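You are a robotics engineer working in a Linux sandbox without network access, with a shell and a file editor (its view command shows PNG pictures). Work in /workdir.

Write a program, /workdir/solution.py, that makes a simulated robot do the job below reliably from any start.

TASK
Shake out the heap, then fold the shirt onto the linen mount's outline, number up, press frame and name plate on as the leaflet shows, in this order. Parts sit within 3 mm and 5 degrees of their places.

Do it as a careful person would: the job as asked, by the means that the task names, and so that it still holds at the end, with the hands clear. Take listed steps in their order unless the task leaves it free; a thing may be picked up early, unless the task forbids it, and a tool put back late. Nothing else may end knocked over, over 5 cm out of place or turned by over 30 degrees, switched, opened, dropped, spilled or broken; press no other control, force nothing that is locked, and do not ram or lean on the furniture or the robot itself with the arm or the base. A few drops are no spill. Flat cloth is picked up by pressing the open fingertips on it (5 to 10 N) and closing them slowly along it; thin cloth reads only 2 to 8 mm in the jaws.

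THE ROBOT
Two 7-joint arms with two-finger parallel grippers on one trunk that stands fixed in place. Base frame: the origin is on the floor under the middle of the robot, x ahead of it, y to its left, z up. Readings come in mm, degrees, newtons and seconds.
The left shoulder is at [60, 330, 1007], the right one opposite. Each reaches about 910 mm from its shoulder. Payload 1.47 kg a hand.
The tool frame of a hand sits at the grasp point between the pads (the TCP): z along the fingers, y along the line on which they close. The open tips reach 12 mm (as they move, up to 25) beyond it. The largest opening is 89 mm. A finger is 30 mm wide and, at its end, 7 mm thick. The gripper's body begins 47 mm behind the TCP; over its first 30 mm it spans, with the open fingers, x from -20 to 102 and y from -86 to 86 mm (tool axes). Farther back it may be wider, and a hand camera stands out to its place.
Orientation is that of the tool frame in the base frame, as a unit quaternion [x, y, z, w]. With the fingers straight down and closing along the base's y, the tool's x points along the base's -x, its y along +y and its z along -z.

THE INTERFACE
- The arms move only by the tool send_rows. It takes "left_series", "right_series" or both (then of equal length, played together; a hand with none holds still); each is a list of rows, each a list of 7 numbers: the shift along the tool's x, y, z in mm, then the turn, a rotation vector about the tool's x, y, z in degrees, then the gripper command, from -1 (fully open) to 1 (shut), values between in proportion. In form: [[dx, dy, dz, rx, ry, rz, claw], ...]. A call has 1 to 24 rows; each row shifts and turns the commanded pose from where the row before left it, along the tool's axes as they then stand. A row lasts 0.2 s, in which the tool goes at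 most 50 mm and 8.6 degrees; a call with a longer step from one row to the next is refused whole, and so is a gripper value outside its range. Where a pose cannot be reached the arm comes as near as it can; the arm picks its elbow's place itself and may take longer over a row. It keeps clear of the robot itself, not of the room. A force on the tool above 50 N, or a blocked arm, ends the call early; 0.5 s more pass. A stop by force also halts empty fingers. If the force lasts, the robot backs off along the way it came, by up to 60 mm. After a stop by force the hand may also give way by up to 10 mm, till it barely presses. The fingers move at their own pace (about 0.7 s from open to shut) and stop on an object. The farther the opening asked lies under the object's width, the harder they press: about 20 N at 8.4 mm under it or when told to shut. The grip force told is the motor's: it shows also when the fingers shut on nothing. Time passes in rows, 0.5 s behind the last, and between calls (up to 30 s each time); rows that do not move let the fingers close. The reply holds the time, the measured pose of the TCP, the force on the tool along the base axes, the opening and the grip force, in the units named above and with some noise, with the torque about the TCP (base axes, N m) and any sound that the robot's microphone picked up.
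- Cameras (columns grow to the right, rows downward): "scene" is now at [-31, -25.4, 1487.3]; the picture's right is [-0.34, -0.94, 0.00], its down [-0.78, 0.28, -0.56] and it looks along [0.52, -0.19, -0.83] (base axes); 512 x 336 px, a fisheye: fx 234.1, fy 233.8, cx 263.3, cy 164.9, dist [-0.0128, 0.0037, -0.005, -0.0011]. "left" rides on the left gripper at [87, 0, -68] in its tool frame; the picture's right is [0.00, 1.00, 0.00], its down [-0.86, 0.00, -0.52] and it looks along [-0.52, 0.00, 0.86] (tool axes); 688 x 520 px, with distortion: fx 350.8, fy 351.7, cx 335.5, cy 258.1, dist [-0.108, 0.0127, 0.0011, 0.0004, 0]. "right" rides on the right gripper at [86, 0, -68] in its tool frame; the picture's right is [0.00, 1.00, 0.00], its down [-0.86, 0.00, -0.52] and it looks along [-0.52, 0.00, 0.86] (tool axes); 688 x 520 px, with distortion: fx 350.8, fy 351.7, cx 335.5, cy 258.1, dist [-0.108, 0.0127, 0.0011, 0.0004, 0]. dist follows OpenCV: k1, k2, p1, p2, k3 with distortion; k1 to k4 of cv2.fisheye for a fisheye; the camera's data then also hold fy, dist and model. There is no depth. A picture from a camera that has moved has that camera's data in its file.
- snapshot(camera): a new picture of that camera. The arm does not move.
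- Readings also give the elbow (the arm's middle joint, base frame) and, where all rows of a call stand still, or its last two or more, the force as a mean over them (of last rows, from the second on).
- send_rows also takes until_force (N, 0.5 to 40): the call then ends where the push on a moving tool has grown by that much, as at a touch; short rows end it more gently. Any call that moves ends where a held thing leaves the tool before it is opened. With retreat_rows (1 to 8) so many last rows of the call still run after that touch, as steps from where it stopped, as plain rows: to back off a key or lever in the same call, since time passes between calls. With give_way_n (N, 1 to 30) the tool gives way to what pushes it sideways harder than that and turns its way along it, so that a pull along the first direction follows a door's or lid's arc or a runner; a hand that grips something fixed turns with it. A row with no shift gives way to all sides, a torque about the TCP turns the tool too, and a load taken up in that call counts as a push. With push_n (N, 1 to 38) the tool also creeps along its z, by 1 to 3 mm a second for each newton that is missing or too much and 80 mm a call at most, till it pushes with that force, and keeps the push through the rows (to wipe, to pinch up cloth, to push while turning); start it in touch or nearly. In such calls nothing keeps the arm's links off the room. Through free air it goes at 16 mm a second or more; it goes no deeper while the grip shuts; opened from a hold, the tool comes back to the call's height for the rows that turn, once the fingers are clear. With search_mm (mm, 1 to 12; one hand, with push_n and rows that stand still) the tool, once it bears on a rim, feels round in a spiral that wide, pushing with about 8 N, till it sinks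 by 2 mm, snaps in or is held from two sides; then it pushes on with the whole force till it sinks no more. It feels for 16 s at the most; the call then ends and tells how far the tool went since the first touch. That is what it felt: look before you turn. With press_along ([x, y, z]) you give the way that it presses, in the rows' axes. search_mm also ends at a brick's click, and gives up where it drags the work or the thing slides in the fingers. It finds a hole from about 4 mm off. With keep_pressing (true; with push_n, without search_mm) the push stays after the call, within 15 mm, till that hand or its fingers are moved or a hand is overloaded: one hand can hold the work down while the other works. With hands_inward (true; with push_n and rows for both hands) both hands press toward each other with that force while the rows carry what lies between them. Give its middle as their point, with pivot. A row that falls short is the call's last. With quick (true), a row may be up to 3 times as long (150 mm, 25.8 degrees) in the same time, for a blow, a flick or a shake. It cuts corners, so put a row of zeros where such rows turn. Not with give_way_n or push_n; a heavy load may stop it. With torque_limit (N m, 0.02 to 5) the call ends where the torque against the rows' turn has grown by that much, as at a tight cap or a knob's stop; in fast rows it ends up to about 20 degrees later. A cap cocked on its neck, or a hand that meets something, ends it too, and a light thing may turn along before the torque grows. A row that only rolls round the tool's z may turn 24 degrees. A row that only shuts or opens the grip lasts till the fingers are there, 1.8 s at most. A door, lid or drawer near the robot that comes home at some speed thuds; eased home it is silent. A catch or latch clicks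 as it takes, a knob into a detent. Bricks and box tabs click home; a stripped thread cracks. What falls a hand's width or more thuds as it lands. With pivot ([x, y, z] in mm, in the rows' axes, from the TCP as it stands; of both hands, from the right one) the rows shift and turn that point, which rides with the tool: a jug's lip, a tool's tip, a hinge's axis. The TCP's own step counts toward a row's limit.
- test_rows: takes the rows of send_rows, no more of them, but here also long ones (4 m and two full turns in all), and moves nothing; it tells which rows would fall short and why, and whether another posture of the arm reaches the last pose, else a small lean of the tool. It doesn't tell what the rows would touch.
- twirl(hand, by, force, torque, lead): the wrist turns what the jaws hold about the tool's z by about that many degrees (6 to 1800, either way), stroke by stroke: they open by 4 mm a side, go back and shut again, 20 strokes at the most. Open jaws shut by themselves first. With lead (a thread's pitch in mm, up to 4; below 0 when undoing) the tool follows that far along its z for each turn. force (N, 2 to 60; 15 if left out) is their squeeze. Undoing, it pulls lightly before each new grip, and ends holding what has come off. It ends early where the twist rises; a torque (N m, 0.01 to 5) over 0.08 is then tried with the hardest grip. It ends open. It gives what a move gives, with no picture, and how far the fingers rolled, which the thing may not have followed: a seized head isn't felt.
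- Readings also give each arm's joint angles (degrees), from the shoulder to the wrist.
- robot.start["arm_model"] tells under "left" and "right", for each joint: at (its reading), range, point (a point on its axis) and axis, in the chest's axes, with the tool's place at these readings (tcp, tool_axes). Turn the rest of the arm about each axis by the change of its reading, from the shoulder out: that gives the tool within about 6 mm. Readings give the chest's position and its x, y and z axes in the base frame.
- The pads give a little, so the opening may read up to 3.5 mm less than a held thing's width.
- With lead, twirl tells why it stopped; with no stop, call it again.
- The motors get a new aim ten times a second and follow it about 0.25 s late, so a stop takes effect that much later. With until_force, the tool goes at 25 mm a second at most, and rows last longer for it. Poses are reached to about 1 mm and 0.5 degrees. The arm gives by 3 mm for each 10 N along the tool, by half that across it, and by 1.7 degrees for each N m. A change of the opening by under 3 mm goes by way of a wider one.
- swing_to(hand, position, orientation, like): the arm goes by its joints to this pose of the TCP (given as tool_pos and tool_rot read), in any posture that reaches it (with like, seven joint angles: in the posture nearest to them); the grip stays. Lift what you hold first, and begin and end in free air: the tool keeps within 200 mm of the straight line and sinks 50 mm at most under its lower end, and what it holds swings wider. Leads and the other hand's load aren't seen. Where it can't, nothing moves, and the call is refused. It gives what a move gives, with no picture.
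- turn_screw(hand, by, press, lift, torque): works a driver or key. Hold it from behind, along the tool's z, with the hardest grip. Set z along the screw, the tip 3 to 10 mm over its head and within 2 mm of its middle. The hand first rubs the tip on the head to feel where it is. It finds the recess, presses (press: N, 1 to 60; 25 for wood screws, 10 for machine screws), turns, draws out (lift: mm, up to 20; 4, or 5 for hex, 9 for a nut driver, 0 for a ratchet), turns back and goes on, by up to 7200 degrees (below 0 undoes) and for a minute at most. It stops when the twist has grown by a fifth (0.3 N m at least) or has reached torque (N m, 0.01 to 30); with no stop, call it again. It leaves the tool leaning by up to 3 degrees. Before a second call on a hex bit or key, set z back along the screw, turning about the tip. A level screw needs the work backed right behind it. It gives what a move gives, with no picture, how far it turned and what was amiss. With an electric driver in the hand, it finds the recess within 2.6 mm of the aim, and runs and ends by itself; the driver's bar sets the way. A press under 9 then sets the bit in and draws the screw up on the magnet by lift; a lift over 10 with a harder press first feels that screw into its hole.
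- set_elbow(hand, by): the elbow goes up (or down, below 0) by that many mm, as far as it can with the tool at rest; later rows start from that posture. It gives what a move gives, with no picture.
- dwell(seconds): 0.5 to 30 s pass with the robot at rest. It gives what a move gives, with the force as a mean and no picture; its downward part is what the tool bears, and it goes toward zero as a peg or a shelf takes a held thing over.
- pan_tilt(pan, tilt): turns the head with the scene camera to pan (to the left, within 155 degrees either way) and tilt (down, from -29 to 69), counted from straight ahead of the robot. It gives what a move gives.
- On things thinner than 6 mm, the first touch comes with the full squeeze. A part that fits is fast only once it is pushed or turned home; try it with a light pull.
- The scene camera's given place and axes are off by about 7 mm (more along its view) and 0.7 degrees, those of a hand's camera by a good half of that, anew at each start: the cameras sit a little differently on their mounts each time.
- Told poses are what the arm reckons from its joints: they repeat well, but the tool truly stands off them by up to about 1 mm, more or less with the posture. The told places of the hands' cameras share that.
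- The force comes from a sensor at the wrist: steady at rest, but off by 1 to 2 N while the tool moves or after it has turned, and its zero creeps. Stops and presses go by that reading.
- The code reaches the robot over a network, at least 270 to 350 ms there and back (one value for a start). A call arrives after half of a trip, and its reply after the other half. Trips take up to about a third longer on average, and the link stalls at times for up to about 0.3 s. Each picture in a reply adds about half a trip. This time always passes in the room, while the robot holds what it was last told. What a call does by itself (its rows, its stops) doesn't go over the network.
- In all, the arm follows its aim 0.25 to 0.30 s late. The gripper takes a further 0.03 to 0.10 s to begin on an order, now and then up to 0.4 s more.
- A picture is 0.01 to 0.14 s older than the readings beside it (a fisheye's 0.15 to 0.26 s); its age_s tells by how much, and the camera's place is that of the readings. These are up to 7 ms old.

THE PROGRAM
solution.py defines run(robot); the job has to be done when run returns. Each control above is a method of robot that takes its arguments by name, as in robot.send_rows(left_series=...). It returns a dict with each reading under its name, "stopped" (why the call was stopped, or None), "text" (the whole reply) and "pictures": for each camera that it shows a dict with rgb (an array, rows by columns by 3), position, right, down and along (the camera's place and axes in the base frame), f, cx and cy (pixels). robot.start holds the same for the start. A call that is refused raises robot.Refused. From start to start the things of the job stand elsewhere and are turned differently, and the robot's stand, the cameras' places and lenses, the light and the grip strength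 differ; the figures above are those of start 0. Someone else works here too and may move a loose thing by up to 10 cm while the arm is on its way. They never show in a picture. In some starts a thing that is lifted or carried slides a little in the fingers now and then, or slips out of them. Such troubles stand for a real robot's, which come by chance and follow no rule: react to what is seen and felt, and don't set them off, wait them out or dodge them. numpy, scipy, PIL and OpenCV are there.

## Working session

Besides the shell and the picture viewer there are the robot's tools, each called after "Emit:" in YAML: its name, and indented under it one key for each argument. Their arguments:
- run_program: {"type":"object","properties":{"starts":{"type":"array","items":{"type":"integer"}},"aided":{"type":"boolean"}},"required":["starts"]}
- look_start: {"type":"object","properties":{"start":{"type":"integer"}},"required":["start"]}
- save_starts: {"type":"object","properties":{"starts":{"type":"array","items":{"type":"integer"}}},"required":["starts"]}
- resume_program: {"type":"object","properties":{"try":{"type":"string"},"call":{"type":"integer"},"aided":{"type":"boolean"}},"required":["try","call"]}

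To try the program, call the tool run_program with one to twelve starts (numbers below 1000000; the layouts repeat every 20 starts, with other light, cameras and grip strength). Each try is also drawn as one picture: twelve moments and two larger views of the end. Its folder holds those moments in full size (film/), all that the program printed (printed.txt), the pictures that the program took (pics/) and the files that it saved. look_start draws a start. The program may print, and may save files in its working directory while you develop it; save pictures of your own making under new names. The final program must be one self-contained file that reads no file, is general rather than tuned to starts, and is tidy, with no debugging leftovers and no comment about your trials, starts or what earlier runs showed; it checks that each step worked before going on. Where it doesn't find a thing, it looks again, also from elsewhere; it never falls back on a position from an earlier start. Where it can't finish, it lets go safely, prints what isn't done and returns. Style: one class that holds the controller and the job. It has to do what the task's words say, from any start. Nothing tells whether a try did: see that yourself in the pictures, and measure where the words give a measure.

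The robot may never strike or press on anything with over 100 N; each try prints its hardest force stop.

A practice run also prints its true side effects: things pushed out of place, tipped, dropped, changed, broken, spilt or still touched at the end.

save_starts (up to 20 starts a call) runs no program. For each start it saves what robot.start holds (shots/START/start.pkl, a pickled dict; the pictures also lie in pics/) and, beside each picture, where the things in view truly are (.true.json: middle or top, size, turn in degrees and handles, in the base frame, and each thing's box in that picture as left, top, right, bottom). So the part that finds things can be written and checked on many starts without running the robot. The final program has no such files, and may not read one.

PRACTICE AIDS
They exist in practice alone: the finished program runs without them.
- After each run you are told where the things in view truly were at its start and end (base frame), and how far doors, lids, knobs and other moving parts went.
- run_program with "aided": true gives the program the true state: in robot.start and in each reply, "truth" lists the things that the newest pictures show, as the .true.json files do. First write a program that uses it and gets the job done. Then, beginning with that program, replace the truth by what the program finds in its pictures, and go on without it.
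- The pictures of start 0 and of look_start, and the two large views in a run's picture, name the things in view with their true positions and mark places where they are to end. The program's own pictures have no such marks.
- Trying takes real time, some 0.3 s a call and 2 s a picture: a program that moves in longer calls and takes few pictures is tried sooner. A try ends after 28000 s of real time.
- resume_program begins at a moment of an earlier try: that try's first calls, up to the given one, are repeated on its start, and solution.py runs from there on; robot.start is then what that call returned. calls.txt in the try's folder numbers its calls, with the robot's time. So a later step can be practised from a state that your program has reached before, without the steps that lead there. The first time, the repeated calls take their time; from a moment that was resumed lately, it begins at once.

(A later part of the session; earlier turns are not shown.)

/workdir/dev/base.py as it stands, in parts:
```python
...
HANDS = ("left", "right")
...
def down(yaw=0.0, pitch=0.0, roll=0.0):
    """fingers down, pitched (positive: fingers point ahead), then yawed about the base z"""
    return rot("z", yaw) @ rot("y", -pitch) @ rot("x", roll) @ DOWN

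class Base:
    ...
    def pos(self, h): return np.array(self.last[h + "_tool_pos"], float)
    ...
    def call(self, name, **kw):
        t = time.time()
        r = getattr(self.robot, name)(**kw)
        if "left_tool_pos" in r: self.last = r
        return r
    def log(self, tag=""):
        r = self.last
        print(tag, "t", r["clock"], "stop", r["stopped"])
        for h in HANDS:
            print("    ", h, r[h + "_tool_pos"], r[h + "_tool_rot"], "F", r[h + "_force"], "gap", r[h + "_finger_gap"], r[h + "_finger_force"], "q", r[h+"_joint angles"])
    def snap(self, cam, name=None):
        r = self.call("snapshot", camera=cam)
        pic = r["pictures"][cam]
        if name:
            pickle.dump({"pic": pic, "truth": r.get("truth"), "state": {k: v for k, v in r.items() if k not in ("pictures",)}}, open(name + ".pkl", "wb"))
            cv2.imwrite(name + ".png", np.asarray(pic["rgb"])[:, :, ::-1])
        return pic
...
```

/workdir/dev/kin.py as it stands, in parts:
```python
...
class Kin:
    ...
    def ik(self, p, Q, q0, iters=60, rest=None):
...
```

Emit:
run_program:
  starts: [0,1,2,9,10,4]
  aided: true

```text
start 0: the program ran to its end; ended at 64 s after 43 calls; force stops 0; side effects: none; picture: runs/004_start0/film.png
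truly, at the start (base frame, mm): blue team shirt middle [399.0, -93.0, 770.0], its own corners (two of the hem, then the upper outer ends) [[329.0, -101.0, 742.0], [383.0, -95.0, 741.0], [435.0, -195.0, 741.0], [339.0, -18.0, 741.0]], the middle of its top edge [484.0, -119.0, 744.0], 20% lying open; glazed box frame middle [412.0, -461.0, 787.0], turned -92.0 degrees; name plate middle [238.0, -453.0, 757.0], turned -92.0 degrees; linen mount middle [380.0, 249.0, 759.0], turned -90.0 degrees; mounting pad middle [380.0, 249.0, 749.0], turned -90.0 degrees; box frame board middle [381.0, -460.0, 748.0], turned -92.0 degrees
truly, at the end (base frame, mm): blue team shirt middle [386.0, -7.0, 764.0], its own corners (two of the hem, then the upper outer ends) [[328.0, 43.0, 751.0], [370.0, -4.0, 769.0], [381.0, 51.0, 751.0], [373.0, 137.0, 764.0]], the middle of its top edge [401.0, 68.0, 743.0], 22% lying open; glazed box frame middle [412.0, -461.0, 787.0], turned -92.0 degrees; name plate middle [238.0, -453.0, 757.0], turned -92.0 degrees; box frame board middle [381.0, -460.0, 748.0], turned -92.0 degrees

start 1: the program ran to its end; ended at 62 s after 42 calls; force stops 0; side effects: none; picture: runs/004_start1/film.png
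truly, at the start (base frame, mm): blue team shirt middle [399.0, -93.0, 770.0], its own corners (two of the hem, then the upper outer ends) [[329.0, -101.0, 742.0], [383.0, -95.0, 741.0], [435.0, -195.0, 741.0], [339.0, -18.0, 741.0]], the middle of its top edge [484.0, -119.0, 744.0], 20% lying open; glazed box frame middle [415.0, -471.0, 787.0], turned -90.0 degrees; name plate middle [241.0, -470.0, 757.0], turned -90.0 degrees; linen mount middle [380.0, 249.0, 759.0], turned -90.0 degrees; mounting pad middle [380.0, 249.0, 749.0], turned -90.0 degrees
truly, at the end (base frame, mm): blue team shirt middle [385.0, -33.0, 768.0], its own corners (two of the hem, then the upper outer ends) [[365.0, -25.0, 743.0], [394.0, -95.0, 741.0], [454.0, -13.0, 741.0], [325.0, 20.0, 741.0]], the middle of its top edge [367.0, -6.0, 741.0], 21% lying open; glazed box frame middle [415.0, -471.0, 787.0], turned -90.0 degrees; name plate middle [241.0, -470.0, 757.0], turned -90.0 degrees; box frame board middle [383.0, -471.0, 748.0], turned -90.0 degrees

start 2: the program ran to its end; ended at 63 s after 43 calls; force stops 0; side effects: none; picture: runs/004_start2/film.png
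truly, at the start (base frame, mm): blue team shirt middle [382.0, -118.0, 770.0], its own corners (two of the hem, then the upper outer ends) [[452.0, -111.0, 742.0], [397.0, -117.0, 741.0], [345.0, -17.0, 741.0], [441.0, -194.0, 741.0]], the middle of its top edge [296.0, -92.0, 744.0], 20% lying open; glazed box frame middle [424.0, -459.0, 787.0], turned -92.0 degrees; name plate middle [250.0, -451.0, 757.0], turned -92.0 degrees; linen mount middle [380.0, 249.0, 759.0], turned -90.0 degrees; mounting pad middle [380.0, 249.0, 749.0], turned -90.0 degrees
truly, at the end (base frame, mm): blue team shirt middle [387.0, -55.0, 774.0], its own corners (two of the hem, then the upper outer ends) [[398.0, 32.0, 742.0], [377.0, 28.0, 741.0], [326.0, -111.0, 742.0], [419.0, 15.0, 741.0]], the middle of its top edge [382.0, -2.0, 748.0], 17% lying open; glazed box frame middle [424.0, -459.0, 787.0], turned -92.0 degrees; name plate middle [250.0, -451.0, 757.0], turned -92.0 degrees; box frame board middle [392.0, -457.0, 748.0], turned -92.0 degrees

start 9: the program ran to its end; ended at 48 s after 34 calls; force stops 0; side effects: none; picture: runs/004_start9/film.png
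truly, at the start (base frame, mm): blue team shirt middle [382.0, -118.0, 770.0], its own corners (two of the hem, then the upper outer ends) [[452.0, -111.0, 742.0], [397.0, -117.0, 741.0], [345.0, -17.0, 741.0], [441.0, -194.0, 741.0]], the middle of its top edge [296.0, -92.0, 744.0], 20% lying open; glazed box frame middle [420.0, -423.0, 787.0], turned -82.0 degrees; name plate middle [248.0, -446.0, 757.0], turned -82.0 degrees; linen mount middle [380.0, 249.0, 759.0], turned -90.0 degrees; mounting pad middle [380.0, 249.0, 749.0], turned -90.0 degrees
truly, at the end (base frame, mm): blue team shirt middle [401.0, 4.0, 764.0], its own corners (two of the hem, then the upper outer ends) [[442.0, 62.0, 744.0], [386.0, 61.0, 741.0], [350.0, 60.0, 741.0], [478.0, -21.0, 741.0]], the middle of its top edge [295.0, -35.0, 745.0], 24% lying open; glazed box frame middle [420.0, -423.0, 787.0], turned -82.0 degrees; name plate middle [248.0, -446.0, 757.0], turned -82.0 degrees; box frame board middle [390.0, -427.0, 748.0], turned -82.0 degrees

start 10: the program ran to its end; ended at 67 s after 43 calls; force stops 0; side effects: none; picture: runs/004_start10/film.png
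truly, at the start (base frame, mm): blue team shirt middle [381.0, -119.0, 770.0], its own corners (two of the hem, then the upper outer ends) [[451.0, -111.0, 742.0], [397.0, -117.0, 741.0], [345.0, -17.0, 741.0], [441.0, -194.0, 741.0]], the middle of its top edge [296.0, -92.0, 744.0], 20% lying open; glazed box frame middle [419.0, -470.0, 787.0], turned -88.0 degrees; name plate middle [245.0, -476.0, 757.0], turned -88.0 degrees; linen mount middle [380.0, 249.0, 759.0], turned -90.0 degrees; mounting pad middle [380.0, 249.0, 749.0], turned -90.0 degrees; shirt leaflet middle [883.0, -44.0, 873.0], turned -96.0 degrees
truly, at the end (base frame, mm): blue team shirt middle [377.0, 16.0, 771.0], its own corners (two of the hem, then the upper outer ends) [[297.0, -3.0, 744.0], [327.0, 38.0, 756.0], [351.0, 79.0, 741.0], [338.0, 94.0, 754.0]], the middle of its top edge [325.0, 12.0, 760.0], 17% lying open; glazed box frame middle [419.0, -470.0, 787.0], turned -88.0 degrees; name plate middle [245.0, -476.0, 757.0], turned -88.0 degrees; box frame board middle [388.0, -471.0, 748.0], turned -88.0 degrees

start 4: the program ran to its end; ended at 62 s after 43 calls; force stops 0; side effects: none; picture: runs/004_start4/film.png
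truly, at the start (base frame, mm): blue team shirt middle [398.0, -93.0, 770.0], its own corners (two of the hem, then the upper outer ends) [[329.0, -101.0, 742.0], [383.0, -95.0, 741.0], [435.0, -195.0, 741.0], [339.0, -18.0, 741.0]], the middle of its top edge [484.0, -120.0, 744.0], 20% lying open; glazed box frame middle [416.0, -487.0, 787.0], turned -93.0 degrees; name plate middle [242.0, -478.0, 757.0], turned -93.0 degrees; linen mount middle [380.0, 249.0, 759.0], turned -90.0 degrees; mounting pad middle [380.0, 249.0, 749.0], turned -90.0 degrees
truly, at the end (base frame, mm): blue team shirt middle [397.0, -14.0, 765.0], its own corners (two of the hem, then the upper outer ends) [[373.0, 59.0, 742.0], [379.0, -1.0, 775.0], [408.0, 21.0, 747.0], [382.0, 85.0, 741.0]], the middle of its top edge [424.0, 58.0, 745.0], 19% lying open; glazed box frame middle [416.0, -487.0, 787.0], turned -93.0 degrees; name plate middle [242.0, -478.0, 757.0], turned -93.0 degrees; box frame board middle [385.0, -485.0, 748.0], turned -93.0 degrees
```

```bash
cd /workdir; awk 'NR%10==0' /tmp/load.txt | head; for d in runs/004*; do echo $d $(stat -c %y $d/p*start_s.png | cut -c12-19) $(stat -c %y $d/log.txt| cut -c12-19) $(grep real= $d/log.txt | tail -1); done; cat runs/004_start0/log.txt
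```

```text
20:57:44 0.02 0.02 0.00 1/151 1388
20:59:24 0.00 0.01 0.00 2/149 1418
21:01:04 0.00 0.00 0.00 2/149 1448
21:02:44 0.00 0.00 0.00 1/146 1488
21:04:24 0.10 0.06 0.02 1/140 1537
runs/004_start0 20:56:58 21:05:08 #42 top t=63.3 real=491 stop=None
runs/004_start1 20:56:59 21:04:56 #41 top t=61.1 real=478 stop=None
runs/004_start10 20:57:00 21:04:01 #42 top t=66.1 real=422 stop=None
runs/004_start2 20:56:57 21:04:10 #42 top t=62.1 real=434 stop=None
runs/004_start4 20:56:59 21:05:18 #42 top t=61.8 real=500 stop=None
runs/004_start9 20:56:58 21:02:03 #33 top t=47.5 real=306 stop=None
   pic p002_start_s ([[329, -101, 742], [383, -95, 741], [435, -195, 741], [339, -18, 741], [484, -119, 744]], 0.2, {'top_z': 838.0})
#3 park t=4.8 real=5 stop=None
     l [380, 200, 1100] e[0.0, -0.2, -0.5] F[-0.4, -0.6, -0.3] g89.0/0 q[6, -30, 2, 126, 21, 82, -85]
     r [373, -405, 1098] e[-7.0, -4.8, -2.3] F[-0.5, -0.2, 0.3] g89.0/0 q[-147, -83, 38, 108, 57, 155, 175]
     right hand out of reach, approached as far as the arm can: row 5 (row 5: the arm would meet the robot's body; short by 8.0 mm and 2.0 degrees)
#4 over t=7.2 real=7 stop=None
     r [374, -401, 1093] e[-56.5, -217.5, 318.7] F[-0.4, -0.5, 0.2] g45.1/0 q[-146, -84, 38, 109, 58, 154, 176]
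     right hand out of reach, approached as far as the arm can: row 1 (row 1: the arm would meet the robot's body; short by 81.0 mm and 5.0 degrees)
#5 pinch t=11.1 real=11 stop=None
     r [375, -394, 1076] e[0.2, 6.7, -16.8] F[0.0, -0.4, 0.3] g0.0/15 q[-145, -87, 38, 112, 59, 154, 176]
#6 lift t=12.2 real=13 stop=None
     l [380, 200, 1100] e[50.1, 29.8, 139.5] F[-0.6, -0.6, 0.0] g89.0/0 q[6, -30, 2, 126, 21, 82, -85]
     r [375, -395, 1077] e[-5.3, -304.7, -322.8] F[-0.2, -0.1, 0.2] g0.0/14 q[-145, -87, 38, 112, 59, 154, 176]
     right hand out of reach, approached as far as the arm can: row 1 (row 1: the arm would meet the robot's body; short by 61.0 mm and 0.0 degrees)
#7 shake t=14.7 real=15 stop=None
     r [374, -395, 1077] e[-0.8, -0.2, 0.2] F[0.1, 0.0, 0.2] g0.0/15 q[-145, -87, 38, 112, 59, 155, 175]
   pic p008_hang_s ([[329, -101, 742], [383, -95, 741], [435, -195, 741], [339, -18, 741], [484, -119, 744]], 0.2, {'top_z': 838.0})
   pic p009_hang_l ([[329, -101, 742], [383, -95, 741], [435, -195, 741], [339, -18, 741], [484, -119, 744]], 0.2, {'top_z': 838.0})
#10 near t=17.7 real=22 stop=None
     l [357, 6, 804] e[1.0, 0.5, -0.0] F[-0.5, -0.6, -0.8] g89.0/0 q[42, 11, -10, 154, 130, 56, -166]
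   pic p011_near_l ([[329, -101, 742], [383, -95, 741], [435, -195, 741], [339, -18, 741], [484, -119, 744]], 0.2, {'top_z': 838.0})
#12 grab t=22.9 real=85 stop=None
     l [385, -95, 767] e[3.5, -4.3, 10.2] F[-1.3, 0.3, 17.3] g17.9/18 q[47, 28, -4, 136, 142, 55, -168]
length 431.2018784745726
#13 spread t=23.9 real=106 stop=None
     l [384, -62, 806] e[-15.6, -207.6, -343.7] F[-0.4, -1.0, -0.3] g16.6/15 q[47, 16, -6, 140, 132, 42, -159]
     r [374, -395, 1077] e[-26.1, -129.0, -72.8] F[-0.1, -0.1, 0.0] g0.0/15 q[-145, -87, 38, 112, 59, 155, 175]
     right hand out of reach, approached as far as the arm can: row 1 (row 1: the arm would meet the robot's body; short by 19.0 mm and 1.0 degrees)
#14 lift t=26.4 real=135 stop=None
     l [384, -40, 939] e[4.2, -70.5, -461.3] F[-0.5, -0.3, -1.2] g16.6/15 q[47, -8, -4, 143, 98, 30, -124]
     r [367, -409, 1058] e[36.7, -178.8, 97.6] F[-0.4, -0.2, 0.0] g60.5/0 q[-146, -84, 44, 116, 59, 155, 175]
     right hand out of reach, approached as far as the arm can: row 6 (row 6: the arm would meet the robot's body; short by 14.0 mm and 3.0 degrees)
#15 shake t=29.0 real=169 stop=None
     l [384, -41, 939] e[0.2, -0.4, 0.5] F[-0.3, -0.6, -0.9] g16.6/15 q[48, -8, -6, 143, 98, 29, -124]
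   pic p016_hang_s ([[375, -68, 883], [388, -80, 909], [404, -136, 816], [378, 30, 873], [426, -100, 823]], 0.13, {'top_z': 979.0})
   pic p017_hang_r ([[375, -68, 883], [388, -80, 909], [404, -136, 816], [378, 30, 873], [426, -100, 823]], 0.13, {'top_z': 979.0})
#18 near t=31.5 real=199 stop=None
     r [367, -409, 1058] e[-10.2, -172.3, 179.3] F[-0.2, -0.3, 0.3] g89.0/0 q[-146, -84, 44, 115, 59, 155, 175]
     right hand out of reach, approached as far as the arm can: row 1 (row 1: the arm would meet the robot's body; short by 83.0 mm and 13.0 degrees)
   pic p019_near_r ([[375, -68, 882], [388, -80, 908], [401, -142, 817], [380, 28, 872], [425, -104, 822]], 0.13, {'top_z': 978.0})
#20 grab t=33.2 real=219 stop=None
     r [367, -407, 1056] e[-35.8, -266.4, 223.6] F[-0.2, 0.1, 0.1] g89.0/0 q[-146, -84, 44, 116, 59, 155, 175]
     right hand out of reach, approached as far as the arm can: row 1 (row 1: the arm would meet the robot's body; short by 41.0 mm and 0.0 degrees)
length 384.5446267990232
#21 spread t=34.3 real=233 stop=None
     l [387, -12, 995] e[-12.9, -134.6, -154.6] F[-0.7, -0.6, -0.6] g16.6/15 q[38, -17, 0, 143, 65, 34, -95]
     r [367, -406, 1056] e[-33.2, -164.0, -94.0] F[-0.1, -0.2, 0.3] g0.0/16 q[-146, -84, 44, 116, 59, 155, 175]
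     right hand out of reach, approached as far as the arm can: row 1 (row 1: the arm would meet the robot's body; short by 57.0 mm and 1.0 degrees)
#22 lift t=36.5 real=256 stop=None
     l [380, 57, 990] e[49.5, -113.4, 30.0] F[-0.3, -0.6, 0.1] g59.5/0 q[35, -27, -8, 152, 67, 39, -104]
     r [367, -407, 1056] e[-13.0, -316.8, -344.0] F[-0.1, -0.1, 0.0] g0.0/16 q[-146, -84, 44, 116, 59, 155, 175]
     right hand out of reach, approached as far as the arm can: row 5 (row 5: the arm would meet the robot's body; short by 67.0 mm and 2.0 degrees)
#23 shake t=39.0 real=259 stop=None
     r [366, -407, 1056] e[-0.6, -0.3, -0.3] F[0.0, 0.0, 0.0] g0.0/16 q[-146, -84, 44, 116, 59, 155, 175]
   pic p024_hang_s ([[352, -17, 742], [371, -39, 773], [387, -61, 741], [374, 53, 742], [398, 3, 745]], 0.18, {'top_z': 833.0})
   pic p025_hang_l ([[352, -17, 742], [371, -39, 773], [387, -61, 741], [374, 53, 742], [398, 3, 745]], 0.18, {'top_z': 833.0})
#26 near t=41.5 real=264 stop=None
     l [360, 40, 804] e[-0.5, 0.7, 0.7] F[-0.7, -1.0, -0.3] g89.0/0 q[40, 9, -14, 157, 124, 58, -165]
   pic p027_near_l ([[352, -17, 742], [371, -39, 773], [387, -61, 741], [374, 53, 742], [398, 3, 745]], 0.18, {'top_z': 833.0})
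#28 grab t=46.8 real=318 stop=None
     l [388, -60, 767] e[1.8, -2.9, 9.5] F[-1.5, 0.7, 16.8] g17.6/17 q[49, 26, -11, 140, 139, 58, -166]
length 452.43344261891167
#29 spread t=48.0 real=335 stop=None
     l [387, -31, 806] e[-13.3, -187.1, -343.9] F[-0.5, -0.9, -0.8] g16.6/16 q[49, 14, -12, 144, 127, 46, -158]
     r [367, -407, 1056] e[-33.4, -130.6, -94.3] F[-0.2, -0.2, -0.2] g0.0/16 q[-146, -84, 45, 116, 59, 155, 175]
     right hand out of reach, approached as far as the arm can: row 1 (row 1: the arm would meet the robot's body; short by 21.0 mm and 0.0 degrees)
#30 stretch t=49.0 real=348 stop=None
     l [387, -23, 806] e[-0.1, -0.1, 0.3] F[-0.6, -0.8, -0.5] g16.6/16 q[49, 14, -13, 145, 126, 46, -158]
     r [367, -414, 1056] e[0.2, 0.4, 0.5] F[-0.2, -0.4, 0.0] g0.0/16 q[-147, -83, 45, 115, 59, 154, 175]
#31 stretch t=50.1 real=361 stop=None
     l [387, -15, 807] e[0.5, -0.0, 0.5] F[-0.5, -1.1, -0.9] g16.6/16 q[48, 13, -13, 146, 125, 47, -158]
     r [367, -423, 1056] e[0.2, -0.1, 0.4] F[0.0, -0.2, 0.0] g0.0/17 q[-148, -82, 46, 114, 59, 153, 174]
#32 stretch t=51.2 real=375 stop=None
     l [386, -7, 806] e[-0.4, 0.3, 0.2] F[-0.5, -0.8, -1.2] g16.6/16 q[47, 12, -14, 147, 124, 48, -158]
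     r [367, -431, 1056] e[0.3, -0.1, 0.0] F[0.1, -0.6, 0.1] g0.0/16 q[-149, -82, 47, 114, 59, 153, 174]
#33 stretch t=52.3 real=388 stop=None
     l [386, 1, 806] e[-0.4, -0.2, 0.0] F[-0.3, -0.8, -0.9] g16.6/16 q[47, 12, -14, 148, 123, 48, -158]
     r [367, -439, 1056] e[0.0, 0.0, 0.3] F[-0.1, -0.3, 0.0] g0.0/17 q[-150, -81, 47, 113, 59, 152, 174]
#34 stretch t=53.3 real=403 stop=None
     l [386, 9, 806] e[-0.3, -0.5, 0.1] F[-0.4, -0.7, -1.1] g16.6/16 q[46, 11, -15, 148, 122, 49, -158]
     r [367, -447, 1056] e[0.0, 0.1, 0.0] F[-0.1, -0.3, 0.1] g0.0/16 q[-151, -80, 48, 112, 59, 152, 174]
   pic p035_diag_s ([[377, 26, 790], [390, -23, 815], [392, -22, 772], [410, 44, 781], [387, 5, 783]], 0.13, {'top_z': 856.0})
#36 shake t=54.9 real=427 stop=None
     l [387, 10, 926] e[-0.1, 0.4, 120.2] F[-0.5, -0.7, -0.5] g16.6/16 q[47, -12, -13, 151, 104, 35, -134]
     r [366, -447, 1104] e[-0.4, 0.2, 48.4] F[-0.1, -0.1, -0.1] g0.0/17 q[-153, -74, 45, 104, 57, 154, 175]
     right hand out of reach, approached as far as the arm can: row 1 (row 1: the arm would meet the robot's body; short by 72.0 mm and 0.0 degrees)
   pic p037_diag_s ([[377, 27, 911], [390, -23, 935], [392, -21, 892], [410, 44, 901], [388, 6, 903]], 0.12, {'top_z': 976.0})
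#38 lay t=57.6 real=463 stop=None
     l [393, 9, 1055] e[-247.0, -0.7, 264.7] F[-0.4, -0.5, -0.6] g16.6/16 q[42, -27, -5, 145, 60, 32, -88]
     r [384, -447, 1062] e[-255.9, -0.4, 272.0] F[0.0, -0.6, 0.0] g0.0/16 q[-154, -83, 45, 111, 65, 155, 175]
     right hand out of reach, approached as far as the arm can: row 7 (row 7: the arm would meet the robot's body; short by 11.0 mm and 0.0 degrees)
#39 open t=59.4 real=484 stop=None
     l [393, 9, 1054] e[-0.3, 0.2, -0.7] F[-0.6, -0.7, -0.5] g49.6/0 q[42, -27, -5, 145, 60, 32, -88]
     r [384, -447, 1062] e[0.0, 0.2, -0.5] F[-0.2, -0.5, 0.3] g49.9/0 q[-154, -83, 45, 111, 65, 155, 175]
#40 park t=60.4 real=487 stop=None
     l [392, 15, 1084] e[12.1, -185.2, -15.7] F[-0.5, -0.5, -0.2] g49.6/0 q[39, -29, -4, 142, 54, 36, -82]
     r [384, -447, 1063] e[3.9, -46.9, -37.2] F[-0.2, 0.0, 0.0] g49.9/0 q[-154, -83, 45, 111, 65, 155, 176]
     right hand out of reach, approached as far as the arm can: row 1 (row 1: the arm would meet the robot's body; short by 29.0 mm and 0.0 degrees)
   pic p041_laid_s ([[328, 43, 751], [370, -4, 769], [381, 51, 751], [373, 137, 764], [401, 68, 743]], 0.22, {'top_z': 814.0})
#42 top t=63.3 real=491 stop=None
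     l [423, -71, 1160] e[-7.3, 22.4, -20.1] F[-0.6, -0.5, 0.2] g89.0/0 q[51, 43, 12, 20, -21, 128, -39]
     left hand out of reach, approached as far as the arm can: row 5 (row 5: the arm is stretched; short by 30.0 mm and 16.0 degrees)
   pic p043_laid_l ([[328, 43, 751], [370, -4, 769], [381, 51, 751], [373, 137, 764], [401, 68, 743]], 0.22, {'top_z': 814.0})
```

```bash
cd /workdir
cat > /tmp/k.py <<'EOF'
import sys; sys.path.insert(0,'/workdir/dev')
from kin import *; from base import *
np.set_printoptions(precision=0,suppress=True,linewidth=150)
st=pickle.load(open('/workdir/shots/0/start.pkl','rb'))
K={h:Kin(st,h) for h in HANDS}
def t(h,p,R,q0=None):
    s=SIDE[h]
    rest=np.array([20*s,0,0,110,0,70,-60*s]) if q0 is None else np.array(q0)
    q,e,ea=K[h].ik(np.array(p,float),R,rest,rest=rest)
    print(h,p,q,round(e),round(ea))
for h in HANDS:
    s=SIDE[h]
    t(h,[380,250*s,1100],inward(h,20))
    t(h,[380,60*s,1400],inward(h,40))
    t(h,[380,60*s,1400],inward(h,55))
    t(h,[380,-60*s,850],inward(h,65,15*s))
    t(h,[380,-60*s,850],inward(h,65,35*s))
    t(h,[330,200*s,960],inward(h,75,35*s))
    t(h,[400,250*s,1150],inward(h,25))
    t(h,[640,150*s,790],down(90*s,25,-50*s))
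EOF
python3 /tmp/k.py; grep -A3 '#[345] ' runs/004_start1/log.txt | head -14; grep -h 'pic p00[89]' runs/004_start[19]/log.txt
```

```text
left [380, 250, 1100] [ 16. -32. -12. 126.  14.  83. -86.] 0 0
left [380, 60, 1400] [ 23.  -4.  -5.  60.  39. 106. -55.] 0 0
left [380, 60, 1400] [ 24. -15.  -9.  81.  50.  93. -62.] 0 0
left [380, -60, 850] [  37.    9.    4.  144.  133.   44. -159.] 0 0
left [380, -60, 850] [  49.    7.    0.  146.  171.   38. -174.] 0 2
left [330, 200, 960] [   1. -115.   19.  180.   84.   71.  -72.] 221 18
left [400, 250, 1150] [ 16. -26. -15. 115.  19.  89. -87.] 0 0
left [640, 150, 790] [   5.   31.   12.  114.   29.   17. -102.] 0 0
right [380, -250, 1100] [ 19. -32. -14. 126.  12.  83. -84.] 0 0
right [380, -60, 1400] [ 25.  -4.  -7.  60.  39. 106. -55.] 0 0
right [380, -60, 1400] [ 41. -17. -20.  82.  45.  89. -60.] 0 0
right [380, 60, 850] [ 151.  -57. -117.  153.  -18.  -39.  -54.] 0 0
right [380, 60, 850] [ 37.  31.   9. 153.  -7. -68.  -6.] 0 0
right [330, -200, 960] [-174.   -2. -153.  180.  111.   96.  144.] 290 62
right [400, -250, 1150] [ 19. -27. -16. 115.  18.  89. -86.] 0 0
right [640, -150, 790] [-21.  37.  36. 115. -15.  15. -71.] 0 0
#3 park t=4.7 real=5 stop=None
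     l [380, 198, 1100] e[-0.2, -1.6, -0.2] F[0.6, -0.2, -0.1] g88.8/0 q[15, -30, -4, 126, 18, 81, -81]
     r [372, -406, 1099] e[-7.5, -6.2, -1.3] F[1.1, -0.1, -0.8] g88.8/0 q[-146, -82, 38, 108, 57, 154, 175]
     right hand out of reach, approached as far as the arm can: row 5 (row 5: the arm would meet the robot's body; short by 9.0 mm and 2.0 degrees)
#4 top t=7.8 real=19 stop=None
     l [399, -94, 815] e[0.4, -1.3, -0.3] F[0.6, 0.0, 0.2] g4.4/25 q[31, 27, 22, 110, -14, 46, -29]
#5 lift t=10.1 real=40 stop=None
     l [399, -94, 958] e[19.0, -123.9, -442.1] F[0.5, 0.3, -0.1] g4.4/25 q[28, 16, 26, 100, -8, 65, -33]
     r [372, -406, 1099] e[42.3, -175.8, 139.0] F[0.7, -0.1, -0.6] g88.8/0 q[-146, -82, 38, 108, 57, 154, 175]
     left hand out of reach, approached as far as the arm can: row 3 (row 3: the arm would meet the other arm; short by 44.0 mm and 0.0 degrees)
   pic p008_hang_r ([[382, -136, 769], [423, -151, 753], [459, -159, 741], [336, -19, 741], [476, -86, 743]], 0.18, {'top_z': 954.0})
   pic p008_hang_r ([[450, -100, 742], [396, -122, 742], [345, -15, 741], [441, -194, 741], [291, -90, 744]], 0.2, {'top_z': 895.0})
```

```bash
cd /workdir; python3 - <<'EOF'
import re
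s=open('dev/base.py').read()
s=s.replace('''def claw_for''','''def outward(h, lean=0.0, toward=-90.0, yaw=270.0):
    """mirrored for the right hand; toward -90 is inward, 0 is ahead"""
    return down(yaw * SIDE[h], lean, toward * SIDE[h])

def quat(R): return [float(v) for v in Rot.from_matrix(R).as_quat()]

def claw_for''')
s=s.replace('''        if tag: self.log(tag, hands)
''','''        if tag: self.log(tag, hands)
        m = re.search(r"short by ([0-9.]+) mm", r["text"])
        if m and float(m.group(1)) > 25 and r["clock"]: 
            self.log("ABORT", hands); raise SystemExit
''')
s=s.replace('''FAST =''','''    def swing(self, h, p, R, like=None):
        r = self.call("swing_to", hand=h, position=[float(v) for v in p], orientation=quat(R), **({"like": like} if like else {}))
        self.aim[h] = (np.array(p, float), R)
        self.log("swing", [h])
FAST =''')
open('dev/base.py','w').write(s)
EOF
cat > /tmp/k.py <<'EOF'
import sys; sys.path.insert(0,'/workdir/dev')
from kin import *; from base import *
np.set_printoptions(precision=0,suppress=True,linewidth=150)
st=pickle.load(open('/workdir/shots/0/start.pkl','rb'))
K={h:Kin(st,h) for h in HANDS}
def t(p,*a,**k):
    rest=np.array([20,0,0,110,0,70,k.get('yaw',270)-160])
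    q,e,ea=K['left'].ik(np.array(p,float),outward('left',*a,**k),rest,rest=rest)
    print(p,a,k,q,round(e),round(ea))
t([400,250,1100],0)
t([400,300,1200],0)
t([400,0,1370],40)
t([400,-100,1370],40,-60)
t([400,-100,1370],55,-60)
t([400,-150,1330],55,-60)
t([400,-250,765],0)
t([400,-250,765],15,-60)
t([300,-250,765],0)
t([400,-250,765],0,yaw=250)
t([400,200,1150],25)
t([700,50,790],25,-20)
t([740,-130,790],30,-30)
t([200,0,765],0)
t([200,-130,765],0)
t([230,150,765],0)
t([270,180,790],0)
t([270,420,790],0)
t([250,330,900],0)
EOF
python3 /tmp/k.py
```

```text
[400, 250, 1100] (0,) {} [ 17. -25.  -3. 119.  -1.  86. 105.] 0 0
[400, 300, 1200] (0,) {} [ 15. -21.  -7.  98.  -3. 102.  98.] 0 0
[400, 0, 1370] (40,) {} [ 24.  -2.   2.  64.  36.  96. 127.] 0 0
[400, -100, 1370] (40, -60) {} [ 31.  -0.  17.  66.   8.  75. 139.] 0 0
[400, -100, 1370] (55, -60) {} [ 27. -14.  17.  91.  20.  50. 130.] 0 0
[400, -150, 1330] (55, -60) {} [ 29.  -9.  21.  94.  15.  41. 135.] 0 0
[400, -250, 765] (0,) {} [ 54.  54.  10.  69.  -9.  57. 154.] 0 0
[400, -250, 765] (15, -60) {} [ 53.  45.   8.  92. -10.  29. 156.] 0 0
[300, -250, 765] (0,) {} [ 57.  45.  13.  86. -12.  50. 165.] 0 0
[400, -250, 765] (0,) {'yaw': 250} [ 54.  54.  10.  69.  -9.  57. 134.] 0 0
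[400, 200, 1150] (25,) {} [ 17. -26.  -9. 116.  21.  86.  98.] 0 0
[700, 50, 790] (25, -20) {} [ 25.  43.  -1.  95.  -3.  17. 117.] 0 0
[740, -130, 790] (30, -30) {} [ 35.  70.  -1.  48.  -3.  32. 127.] 0 0
[200, 0, 765] (0,) {} [ 40.   5.  26. 152.  -5.  24. 161.] 0 0
[200, -130, 765] (0,) {} [ 52.  23.  21. 126. -15.  33. 174.] 0 0
[230, 150, 765] (0,) {} [ 35. -15.  15. 173.  11.  21. 130.] 0 0
[270, 180, 790] (0,) {} [ 29. -20.   9. 171.   6.  29. 121.] 0 0
[270, 420, 790] (0,) {} [ -7. -29. -23. 176. -20.  32.  80.] 0 0
[250, 330, 900] (0,) {} [  9. -62.  -9. 172.  -8.  71.  98.] 0 0
```

```bash
cd /workdir; cat > dev/e4.py <<'EOF'
PARK = {h: ([400, 330 * SIDE[h], 1150], outward(h)) for h in HANDS}
class E(Base):
    def pinch(self, pts, gap=60, z=TABLE, push=6, rows=5, pre=()):
        self.go(*pre, {h: ([*p[:2], z + 90], R, gap) for h, (p, R) in pts.items()} | FAST, {h: ([*p[:2], z + 29], R) for h, (p, R) in pts.items()}, tag="over")
        self.go({h: () for h in pts} | dict(rows=2), {h: (None, None, 0) for h in pts} | dict(rows=rows, ramp=True), dict(rows=1), push_n=push, tag="pinch")
    def shake_legs(self, P, d, times=2):
        legs = []
        for k in range(times):
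            legs += [{h: (P[h] + d,) for h in P} | dict(step=149), {h: (P[h],) for h in P} | dict(step=149)]
        return legs
    def stretch(self, force=3, most=60):
        self.go({h: (self.aim[h][0] + SIDE[h] * Y * most,) for h in HANDS} | dict(step=10), until_force=force, tag="stretch")
        self.say("span", self.pos("left") - self.pos("right"))
    def hang(self, h, y0, pre=()):
        o = OTHER[h]; s = SIDE[h]
        p = np.array([420, y0 - s * 30, 1360.0]); p[1] = s * max(s * p[1], -110)
        self.go(*pre, {h: (p, outward(h, 45, -60)), o: ([400, y0 - s * 400, 1050], outward(o), 60), "step": 80, "turn": 15}, *self.shake_legs({h: p}, -Z * 130), dict(rows=2), tag="hang")
        self.snap("scene", "hang"); self.snap(o, "hang")
        c = self.corners(); L = p[2] - c[:4, 2].min()
        self.say("length", L, np.argmin(c[:4, 2]))
        self.go({h: ([420, y0 - s * 60, TABLE + L + 10], outward(h, 35, -60)), "step": 70}, {h: ([420, y0 + s * 140, TABLE + L - 150], outward(h, 20))}, tag="tail")
        self.snap("scene", "tail"); self.snap(o, "tail")
        c = self.corners(); k = np.argmin(c[:4, 1] * s + c[:4, 2])
        self.pinch({o: (c[k] + Y * s * 18, outward(o))})
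        return L
    def spread(self, d, y0, z=1170, x=400):
        P = {h: np.array([x, y0 + SIDE[h] * d / 2, z]) for h in HANDS}
        low = min(HANDS, key=lambda h: self.aim[h][0][2])
        self.go({low: (self.aim[low][0] + Z * 120,), "step": 60}, {h: (P[h], outward(h, 20)) for h in HANDS} | dict(step=70), tag="spread")
        return P

def run(robot):
    b = E(robot)
    for h in HANDS: b.swing(h, *PARK[h], like=[10, -20, 0, 110, 0, 90, 95])
    b.call("pan_tilt", pan=-8, tilt=52)
    b.snap("scene", "start")
    c = b.corners(); cen = np.array(b.truth()["centre"]); y0 = b.truth("linen mount")["centre"][1] - 350
    v = b.sid % 3
    if v == 0:
        h = "right"
        s = c[2:4][np.argmin(c[2:4, 1])]
        d = cen - s; d[2] = 0; d /= np.linalg.norm(d)
        b.pinch({h: (s + d * 12, outward(h))})
    elif v == 1:
        h = "left"
        b.go({h: ([*cen[:2], 900], outward(h), 40)} | FAST, {h: ([*cen[:2], 815],)}, {h: (None, None, 0), "rows": 3}, tag="top")
    else:
        h = "right"
        b.pinch({h: (cen + [-20, -60, 0], outward(h))}, z=TABLE + 10, push=3)
    pre = [{h: (b.aim[h][0] + Z * 200,), "step": 70}]
    for k in range(3):
        L = b.hang(h, y0, pre)
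        o = OTHER[h]
        if L > 480: break
        pre = [{o: (b.aim[o][0] + Z * 150,), "step": 60}, {h: (None, None, 60), "rows": 2}, {h: (b.aim[h][0] + Y * SIDE[h] * 80 + Z * 30,), "step": 90}]
        h = o
    P = b.spread(L - 70, y0)
    b.stretch()
    b.snap("scene", "diag")
    P = {h: b.aim[h][0] for h in HANDS}
    b.go(*b.shake_legs(P, Z * 120), dict(rows=2), tag="shake")
    b.snap("scene", "diag")
    c = b.corners()
    near = {h: int(np.argmin(np.linalg.norm(c[:4] - P[h], axis=1))) for h in HANDS}
    b.say("held", near)
    a = min(HANDS, key=lambda h: near[h]); o = OTHER[a]
    D = 5 - near[o]; drop = P[a][2] - c[D, 2]
    b.go({h: ([330, P[h][1], TABLE + drop + 15],) for h in HANDS}, {h: ([550, P[h][1], TABLE + drop - 170],) for h in HANDS}, tag="lay")
    b.snap("scene", "dtail")
    b.go({a: (None, None, 60), "rows": 2}, {a: (b.aim[a][0] + [0, SIDE[a] * 60, 80],)}, tag="open")
    b.snap("scene", "dtail"); b.snap(a, "dtail")
    c = b.corners()
    b.pinch({a: (c[D] + [15, 0, 0], outward(a, yaw=200))})
    P = b.spread(430, y0, z=1230)
    b.stretch()
    b.snap("scene", "sleeves")
    P = {h: b.aim[h][0] - SIDE[h] * Y * 5 for h in HANDS}
    b.go(*b.shake_legs(P, Z * 120), dict(rows=2), tag="shake")
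    b.snap("scene", "sleeves")
    b.go({h: ([260, P[h][1], 1150],) for h in HANDS}, {h: ([680, P[h][1], 780], outward(h, 25, -30)) for h in HANDS}, tag="lay")
    b.go({h: (None, None, 45) for h in HANDS} | dict(rows=2), {h: (b.aim[h][0] + [0, SIDE[h] * 20, 70],) for h in HANDS}, PARK | FAST, tag="open")
    b.snap("scene", "laid")
    b.go({"left": ([480, y0 + 180, 1180], outward("left", 10, 90))} | FAST, tag="top")
    b.snap("left", "laid")
EOF
cat dev/base.py dev/e4.py > solution.py
```

```text
(no output)
```

Emit:
run_program:
  starts: [0,1,2,6,5,16,9,13]
  aided: true

```text
start 0: the program ran to its end; ended at 115 s after 52 calls; force stops 0; side effects: none; picture: runs/005_start0/film.png
truly, at the start (base frame, mm): blue team shirt middle [399.0, -93.0, 770.0], its own corners (two of the hem, then the upper outer ends) [[329.0, -101.0, 742.0], [383.0, -95.0, 741.0], [435.0, -195.0, 741.0], [339.0, -18.0, 741.0]], the middle of its top edge [484.0, -119.0, 744.0], 20% lying open; glazed box frame middle [412.0, -461.0, 787.0], turned -92.0 degrees; name plate middle [238.0, -453.0, 757.0], turned -92.0 degrees; linen mount middle [380.0, 249.0, 759.0], turned -90.0 degrees; mounting pad middle [380.0, 249.0, 749.0], turned -90.0 degrees; box frame board middle [381.0, -460.0, 748.0], turned -92.0 degrees
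truly, at the end (base frame, mm): blue team shirt middle [632.0, -127.0, 746.0], its own corners (two of the hem, then the upper outer ends) [[462.0, 31.0, 742.0], [435.0, -269.0, 748.0], [673.0, -351.0, 752.0], [685.0, 103.0, 749.0]], the middle of its top edge [610.0, -124.0, 746.0], 65% lying open; glazed box frame middle [412.0, -461.0, 787.0], turned -92.0 degrees; name plate middle [238.0, -453.0, 757.0], turned -92.0 degrees; box frame board middle [381.0, -460.0, 748.0], turned -92.0 degrees

start 1: the program ran to its end; ended at 98 s after 43 calls; force stops 2, the hardest at 50 N; side effects: none; picture: runs/005_start1/film.png
truly, at the start (base frame, mm): blue team shirt middle [399.0, -93.0, 770.0], its own corners (two of the hem, then the upper outer ends) [[329.0, -101.0, 742.0], [383.0, -95.0, 741.0], [435.0, -195.0, 741.0], [339.0, -18.0, 741.0]], the middle of its top edge [484.0, -119.0, 744.0], 20% lying open; glazed box frame middle [415.0, -471.0, 787.0], turned -90.0 degrees; name plate middle [241.0, -470.0, 757.0], turned -90.0 degrees; linen mount middle [380.0, 249.0, 759.0], turned -90.0 degrees; mounting pad middle [380.0, 249.0, 749.0], turned -90.0 degrees
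truly, at the end (base frame, mm): blue team shirt middle [470.0, -306.0, 771.0], its own corners (two of the hem, then the upper outer ends) [[386.0, -289.0, 818.0], [377.0, -311.0, 775.0], [408.0, -325.0, 743.0], [712.0, -370.0, 745.0]], the middle of its top edge [469.0, -327.0, 742.0], 23% lying open; glazed box frame middle [415.0, -471.0, 787.0], turned -90.0 degrees; name plate middle [241.0, -470.0, 757.0], turned -90.0 degrees; box frame board middle [383.0, -471.0, 748.0], turned -90.0 degrees

start 2: the program ran to its end; ended at 121 s after 52 calls; force stops 0; side effects: none; picture: runs/005_start2/film.png
truly, at the start (base frame, mm): blue team shirt middle [382.0, -118.0, 770.0], its own corners (two of the hem, then the upper outer ends) [[452.0, -111.0, 742.0], [397.0, -117.0, 741.0], [345.0, -17.0, 741.0], [441.0, -194.0, 741.0]], the middle of its top edge [296.0, -92.0, 744.0], 20% lying open; glazed box frame middle [424.0, -459.0, 787.0], turned -92.0 degrees; name plate middle [250.0, -451.0, 757.0], turned -92.0 degrees; linen mount middle [380.0, 249.0, 759.0], turned -90.0 degrees; mounting pad middle [380.0, 249.0, 749.0], turned -90.0 degrees
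truly, at the end (base frame, mm): blue team shirt middle [632.0, -92.0, 746.0], its own corners (two of the hem, then the upper outer ends) [[422.0, 46.0, 742.0], [489.0, -254.0, 742.0], [699.0, -321.0, 748.0], [666.0, 132.0, 750.0]], the middle of its top edge [616.0, -94.0, 746.0], 67% lying open; glazed box frame middle [424.0, -459.0, 787.0], turned -93.0 degrees; name plate middle [250.0, -451.0, 757.0], turned -93.0 degrees; box frame board middle [393.0, -457.0, 748.0], turned -93.0 degrees

start 6: the program ran to its end; ended at 97 s after 46 calls; force stops 2, the hardest at 50 N; side effects: shirt tee is still touched; picture: runs/005_start6/film.png
truly, at the start (base frame, mm): blue team shirt middle [381.0, -219.0, 770.0], its own corners (two of the hem, then the upper outer ends) [[451.0, -211.0, 742.0], [397.0, -217.0, 741.0], [345.0, -117.0, 741.0], [441.0, -294.0, 741.0]], the middle of its top edge [296.0, -192.0, 744.0], 20% lying open; glazed box frame middle [406.0, -532.0, 787.0], turned -92.0 degrees; name plate middle [232.0, -525.0, 757.0], turned -92.0 degrees; linen mount middle [380.0, 149.0, 759.0], turned -90.0 degrees; mounting pad middle [380.0, 149.0, 749.0], turned -90.0 degrees
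truly, at the end (base frame, mm): blue team shirt middle [402.0, -434.0, 1068.0], its own corners (two of the hem, then the upper outer ends) [[367.0, -441.0, 991.0], [465.0, -448.0, 832.0], [438.0, -393.0, 874.0], [403.0, -482.0, 1298.0]], the middle of its top edge [391.0, -433.0, 1103.0], 12% lying open; glazed box frame middle [406.0, -532.0, 787.0], turned -92.0 degrees; name plate middle [232.0, -525.0, 757.0], turned -92.0 degrees

start 5: the program ran to its end; ended at 120 s after 52 calls; force stops 0; side effects: none; picture: runs/005_start5/film.png
truly, at the start (base frame, mm): blue team shirt middle [399.0, -193.0, 770.0], its own corners (two of the hem, then the upper outer ends) [[329.0, -201.0, 742.0], [383.0, -195.0, 741.0], [435.0, -295.0, 741.0], [339.0, -118.0, 741.0]], the middle of its top edge [484.0, -219.0, 744.0], 20% lying open; glazed box frame middle [414.0, -541.0, 787.0], turned -80.0 degrees; name plate middle [243.0, -570.0, 757.0], turned -80.0 degrees; linen mount middle [380.0, 149.0, 759.0], turned -90.0 degrees; mounting pad middle [380.0, 149.0, 749.0], turned -90.0 degrees
truly, at the end (base frame, mm): blue team shirt middle [647.0, -183.0, 748.0], its own corners (two of the hem, then the upper outer ends) [[479.0, -31.0, 742.0], [463.0, -327.0, 742.0], [677.0, -414.0, 747.0], [703.0, 6.0, 764.0]], the middle of its top edge [621.0, -181.0, 748.0], 62% lying open; glazed box frame middle [418.0, -540.0, 787.0], turned -81.0 degrees; name plate middle [243.0, -570.0, 757.0], turned -80.0 degrees

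start 16: the program ran to its end; ended at 111 s after 51 calls; force stops 1, the hardest at 60 N; side effects: none; picture: runs/005_start16/film.png
truly, at the start (base frame, mm): blue team shirt middle [381.0, -18.0, 770.0], its own corners (two of the hem, then the upper outer ends) [[451.0, -11.0, 742.0], [397.0, -17.0, 741.0], [345.0, 83.0, 741.0], [441.0, -94.0, 741.0]], the middle of its top edge [296.0, 8.0, 744.0], 20% lying open; glazed box frame middle [421.0, -324.0, 787.0], turned -97.0 degrees; name plate middle [248.0, -303.0, 757.0], turned -97.0 degrees; box frame board middle [390.0, -321.0, 748.0], turned -97.0 degrees; linen mount middle [380.0, 349.0, 759.0], turned -90.0 degrees; mounting pad middle [380.0, 349.0, 749.0], turned -90.0 degrees; shirt leaflet middle [889.0, -31.0, 873.0], turned -91.0 degrees
truly, at the end (base frame, mm): blue team shirt middle [570.0, -193.0, 760.0], its own corners (two of the hem, then the upper outer ends) [[346.0, -146.0, 750.0], [463.0, -155.0, 779.0], [676.0, -293.0, 755.0], [497.0, -147.0, 767.0]], the middle of its top edge [663.0, -278.0, 742.0], 27% lying open; glazed box frame middle [421.0, -324.0, 787.0], turned -97.0 degrees; name plate middle [248.0, -303.0, 757.0], turned -97.0 degrees; box frame board middle [390.0, -321.0, 748.0], turned -97.0 degrees

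start 9: the program ran to its end; ended at 112 s after 52 calls; force stops 2, the hardest at 50 N; side effects: none; picture: runs/005_start9/film.png
truly, at the start (base frame, mm): blue team shirt middle [382.0, -118.0, 770.0], its own corners (two of the hem, then the upper outer ends) [[452.0, -111.0, 742.0], [397.0, -117.0, 741.0], [345.0, -17.0, 741.0], [441.0, -194.0, 741.0]], the middle of its top edge [296.0, -92.0, 744.0], 20% lying open; glazed box frame middle [420.0, -423.0, 787.0], turned -82.0 degrees; name plate middle [248.0, -446.0, 757.0], turned -82.0 degrees; linen mount middle [380.0, 249.0, 759.0], turned -90.0 degrees; mounting pad middle [380.0, 249.0, 749.0], turned -90.0 degrees
truly, at the end (base frame, mm): blue team shirt middle [651.0, -118.0, 752.0], its own corners (two of the hem, then the upper outer ends) [[698.0, -88.0, 741.0], [534.0, 49.0, 758.0], [679.0, 93.0, 745.0], [713.0, -357.0, 743.0]], the middle of its top edge [688.0, -114.0, 745.0], 41% lying open; glazed box frame middle [420.0, -423.0, 787.0], turned -82.0 degrees; name plate middle [248.0, -446.0, 757.0], turned -82.0 degrees; box frame board middle [390.0, -427.0, 748.0], turned -82.0 degrees

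start 13: the program ran to its end; ended at 110 s after 51 calls; force stops 1, the hardest at 50 N; side effects: none; picture: runs/005_start13/film.png
truly, at the start (base frame, mm): blue team shirt middle [399.0, -193.0, 770.0], its own corners (two of the hem, then the upper outer ends) [[329.0, -201.0, 742.0], [383.0, -195.0, 741.0], [435.0, -295.0, 741.0], [339.0, -118.0, 741.0]], the middle of its top edge [484.0, -219.0, 744.0], 20% lying open; glazed box frame middle [414.0, -506.0, 787.0], turned -85.0 degrees; name plate middle [240.0, -520.0, 757.0], turned -85.0 degrees; box frame board middle [383.0, -508.0, 748.0], turned -85.0 degrees; linen mount middle [380.0, 149.0, 759.0], turned -90.0 degrees; mounting pad middle [380.0, 149.0, 749.0], turned -90.0 degrees
truly, at the end (base frame, mm): blue team shirt middle [659.0, -150.0, 754.0], its own corners (two of the hem, then the upper outer ends) [[515.0, -141.0, 742.0], [637.0, -1.0, 742.0], [667.0, -11.0, 752.0], [694.0, -416.0, 752.0]], the middle of its top edge [583.0, -215.0, 742.0], 38% lying open; glazed box frame middle [414.0, -506.0, 787.0], turned -85.0 degrees; name plate middle [240.0, -520.0, 757.0], turned -85.0 degrees; box frame board middle [383.0, -508.0, 748.0], turned -85.0 degrees
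```

```bash
cd /workdir; for d in runs/005*; do echo $d $(stat -c %y $d/p*start_s.png | cut -c12-19) $(grep real= $d/log.txt | tail -1) $(grep -E '^(length|span|held)' $d/log.txt); grep -h 'short by' $d/log.txt | cut -c1-170 | head -3; done
```

```text
runs/005_start0 21:50:23 #51 top t=114.7 real=1520 stop=None length 379.0 3 length 428.0 1 length 483.0 3 span [ 2.8 480.2 -1.8] held {'left': 3, 'right': 1} span [ 0.6 451.3 4.6]
runs/005_start1 21:50:21 #42 top t=97.3 real=1234 stop=None length 308.0 2 length 483.0 1 span [ -2.3 472.7 -0.9] held {'left': 2, 'right': 3} span [ 1.9 549.1 -3.1]
runs/005_start13 21:50:20 #50 top t=109.5 real=1496 stop=None length 309.0 2 length 469.0 1 length 356.0 3 span [ 1.1 406. 2.8] held {'left': 1, 'right': 3} span [ -1.8 446.8 2.1]
     right hand out of reach, approached as far as the arm can: row 1 (row 1: the arm is stretched; short by 9.0 mm and 0.0 degrees) | stops so far: 1, the hardest at 50 
     left hand out of reach, approached as far as the arm can: row 4 (row 4: the arm is stretched; short by 12.0 mm and 0.0 degrees) | stops so far: 1, the hardest at 50 
runs/005_start16 21:50:25 #50 top t=110.1 real=1528 stop=None length 275.0 2 length 417.0 0 length 472.0 2 span [-1.000e-01 4.593e+02 1.900e+00] held {'left': 0, 'right': 2} span [-29.6 480.3 12.9]
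runs/005_start2 21:50:22 #51 top t=120.8 real=1571 stop=None length 254.0 3 length 440.0 2 length 457.0 0 span [ 0.8 465. -0.6] held {'left': 0, 'right': 2} span [ 2. 461.3 4.7]
runs/005_start5 21:51:33 #51 top t=119.7 real=1557 stop=None length 301.0 3 length 422.0 1 length 487.0 3 span [ 1.7 470. -6.5] held {'left': 3, 'right': 1} span [ -4.3 422.5 5.6]
     left hand out of reach, approached as far as the arm can: row 4 (row 4: the arm is stretched; short by 12.0 mm and 0.0 degrees)
runs/005_start6 21:51:30 #46 ABORT t=97.3 real=1336 stop=None length 293.0 2 length 385.0 3 length 482.0 1 span [2.500e+00 4.959e+02 3.000e-01] held {'left': 2, 'right': 3} span [ -1.1 550.2 0.8]
     right hand out of reach, approached as far as the arm can: row 1 (row 1: the arm is stretched; short by 30.0 mm and 0.0 degrees) | stops so far: 2, the hardest at 50
     right hand out of reach, approached as far as the arm can: row 1 (row 1: the arm is stretched; short by 30.0 mm and 0.0 degrees) | stops so far: 2, the hardest at 50
runs/005_start9 21:50:23 #51 top t=111.2 real=1631 stop=None length 298.0 2 length 302.0 3 length 444.0 2 span [ -0.6 410.1 -0.9] held {'left': 1, 'right': 3} span [ 4.000e-01 5.022e+02 -3.700e+00]
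```

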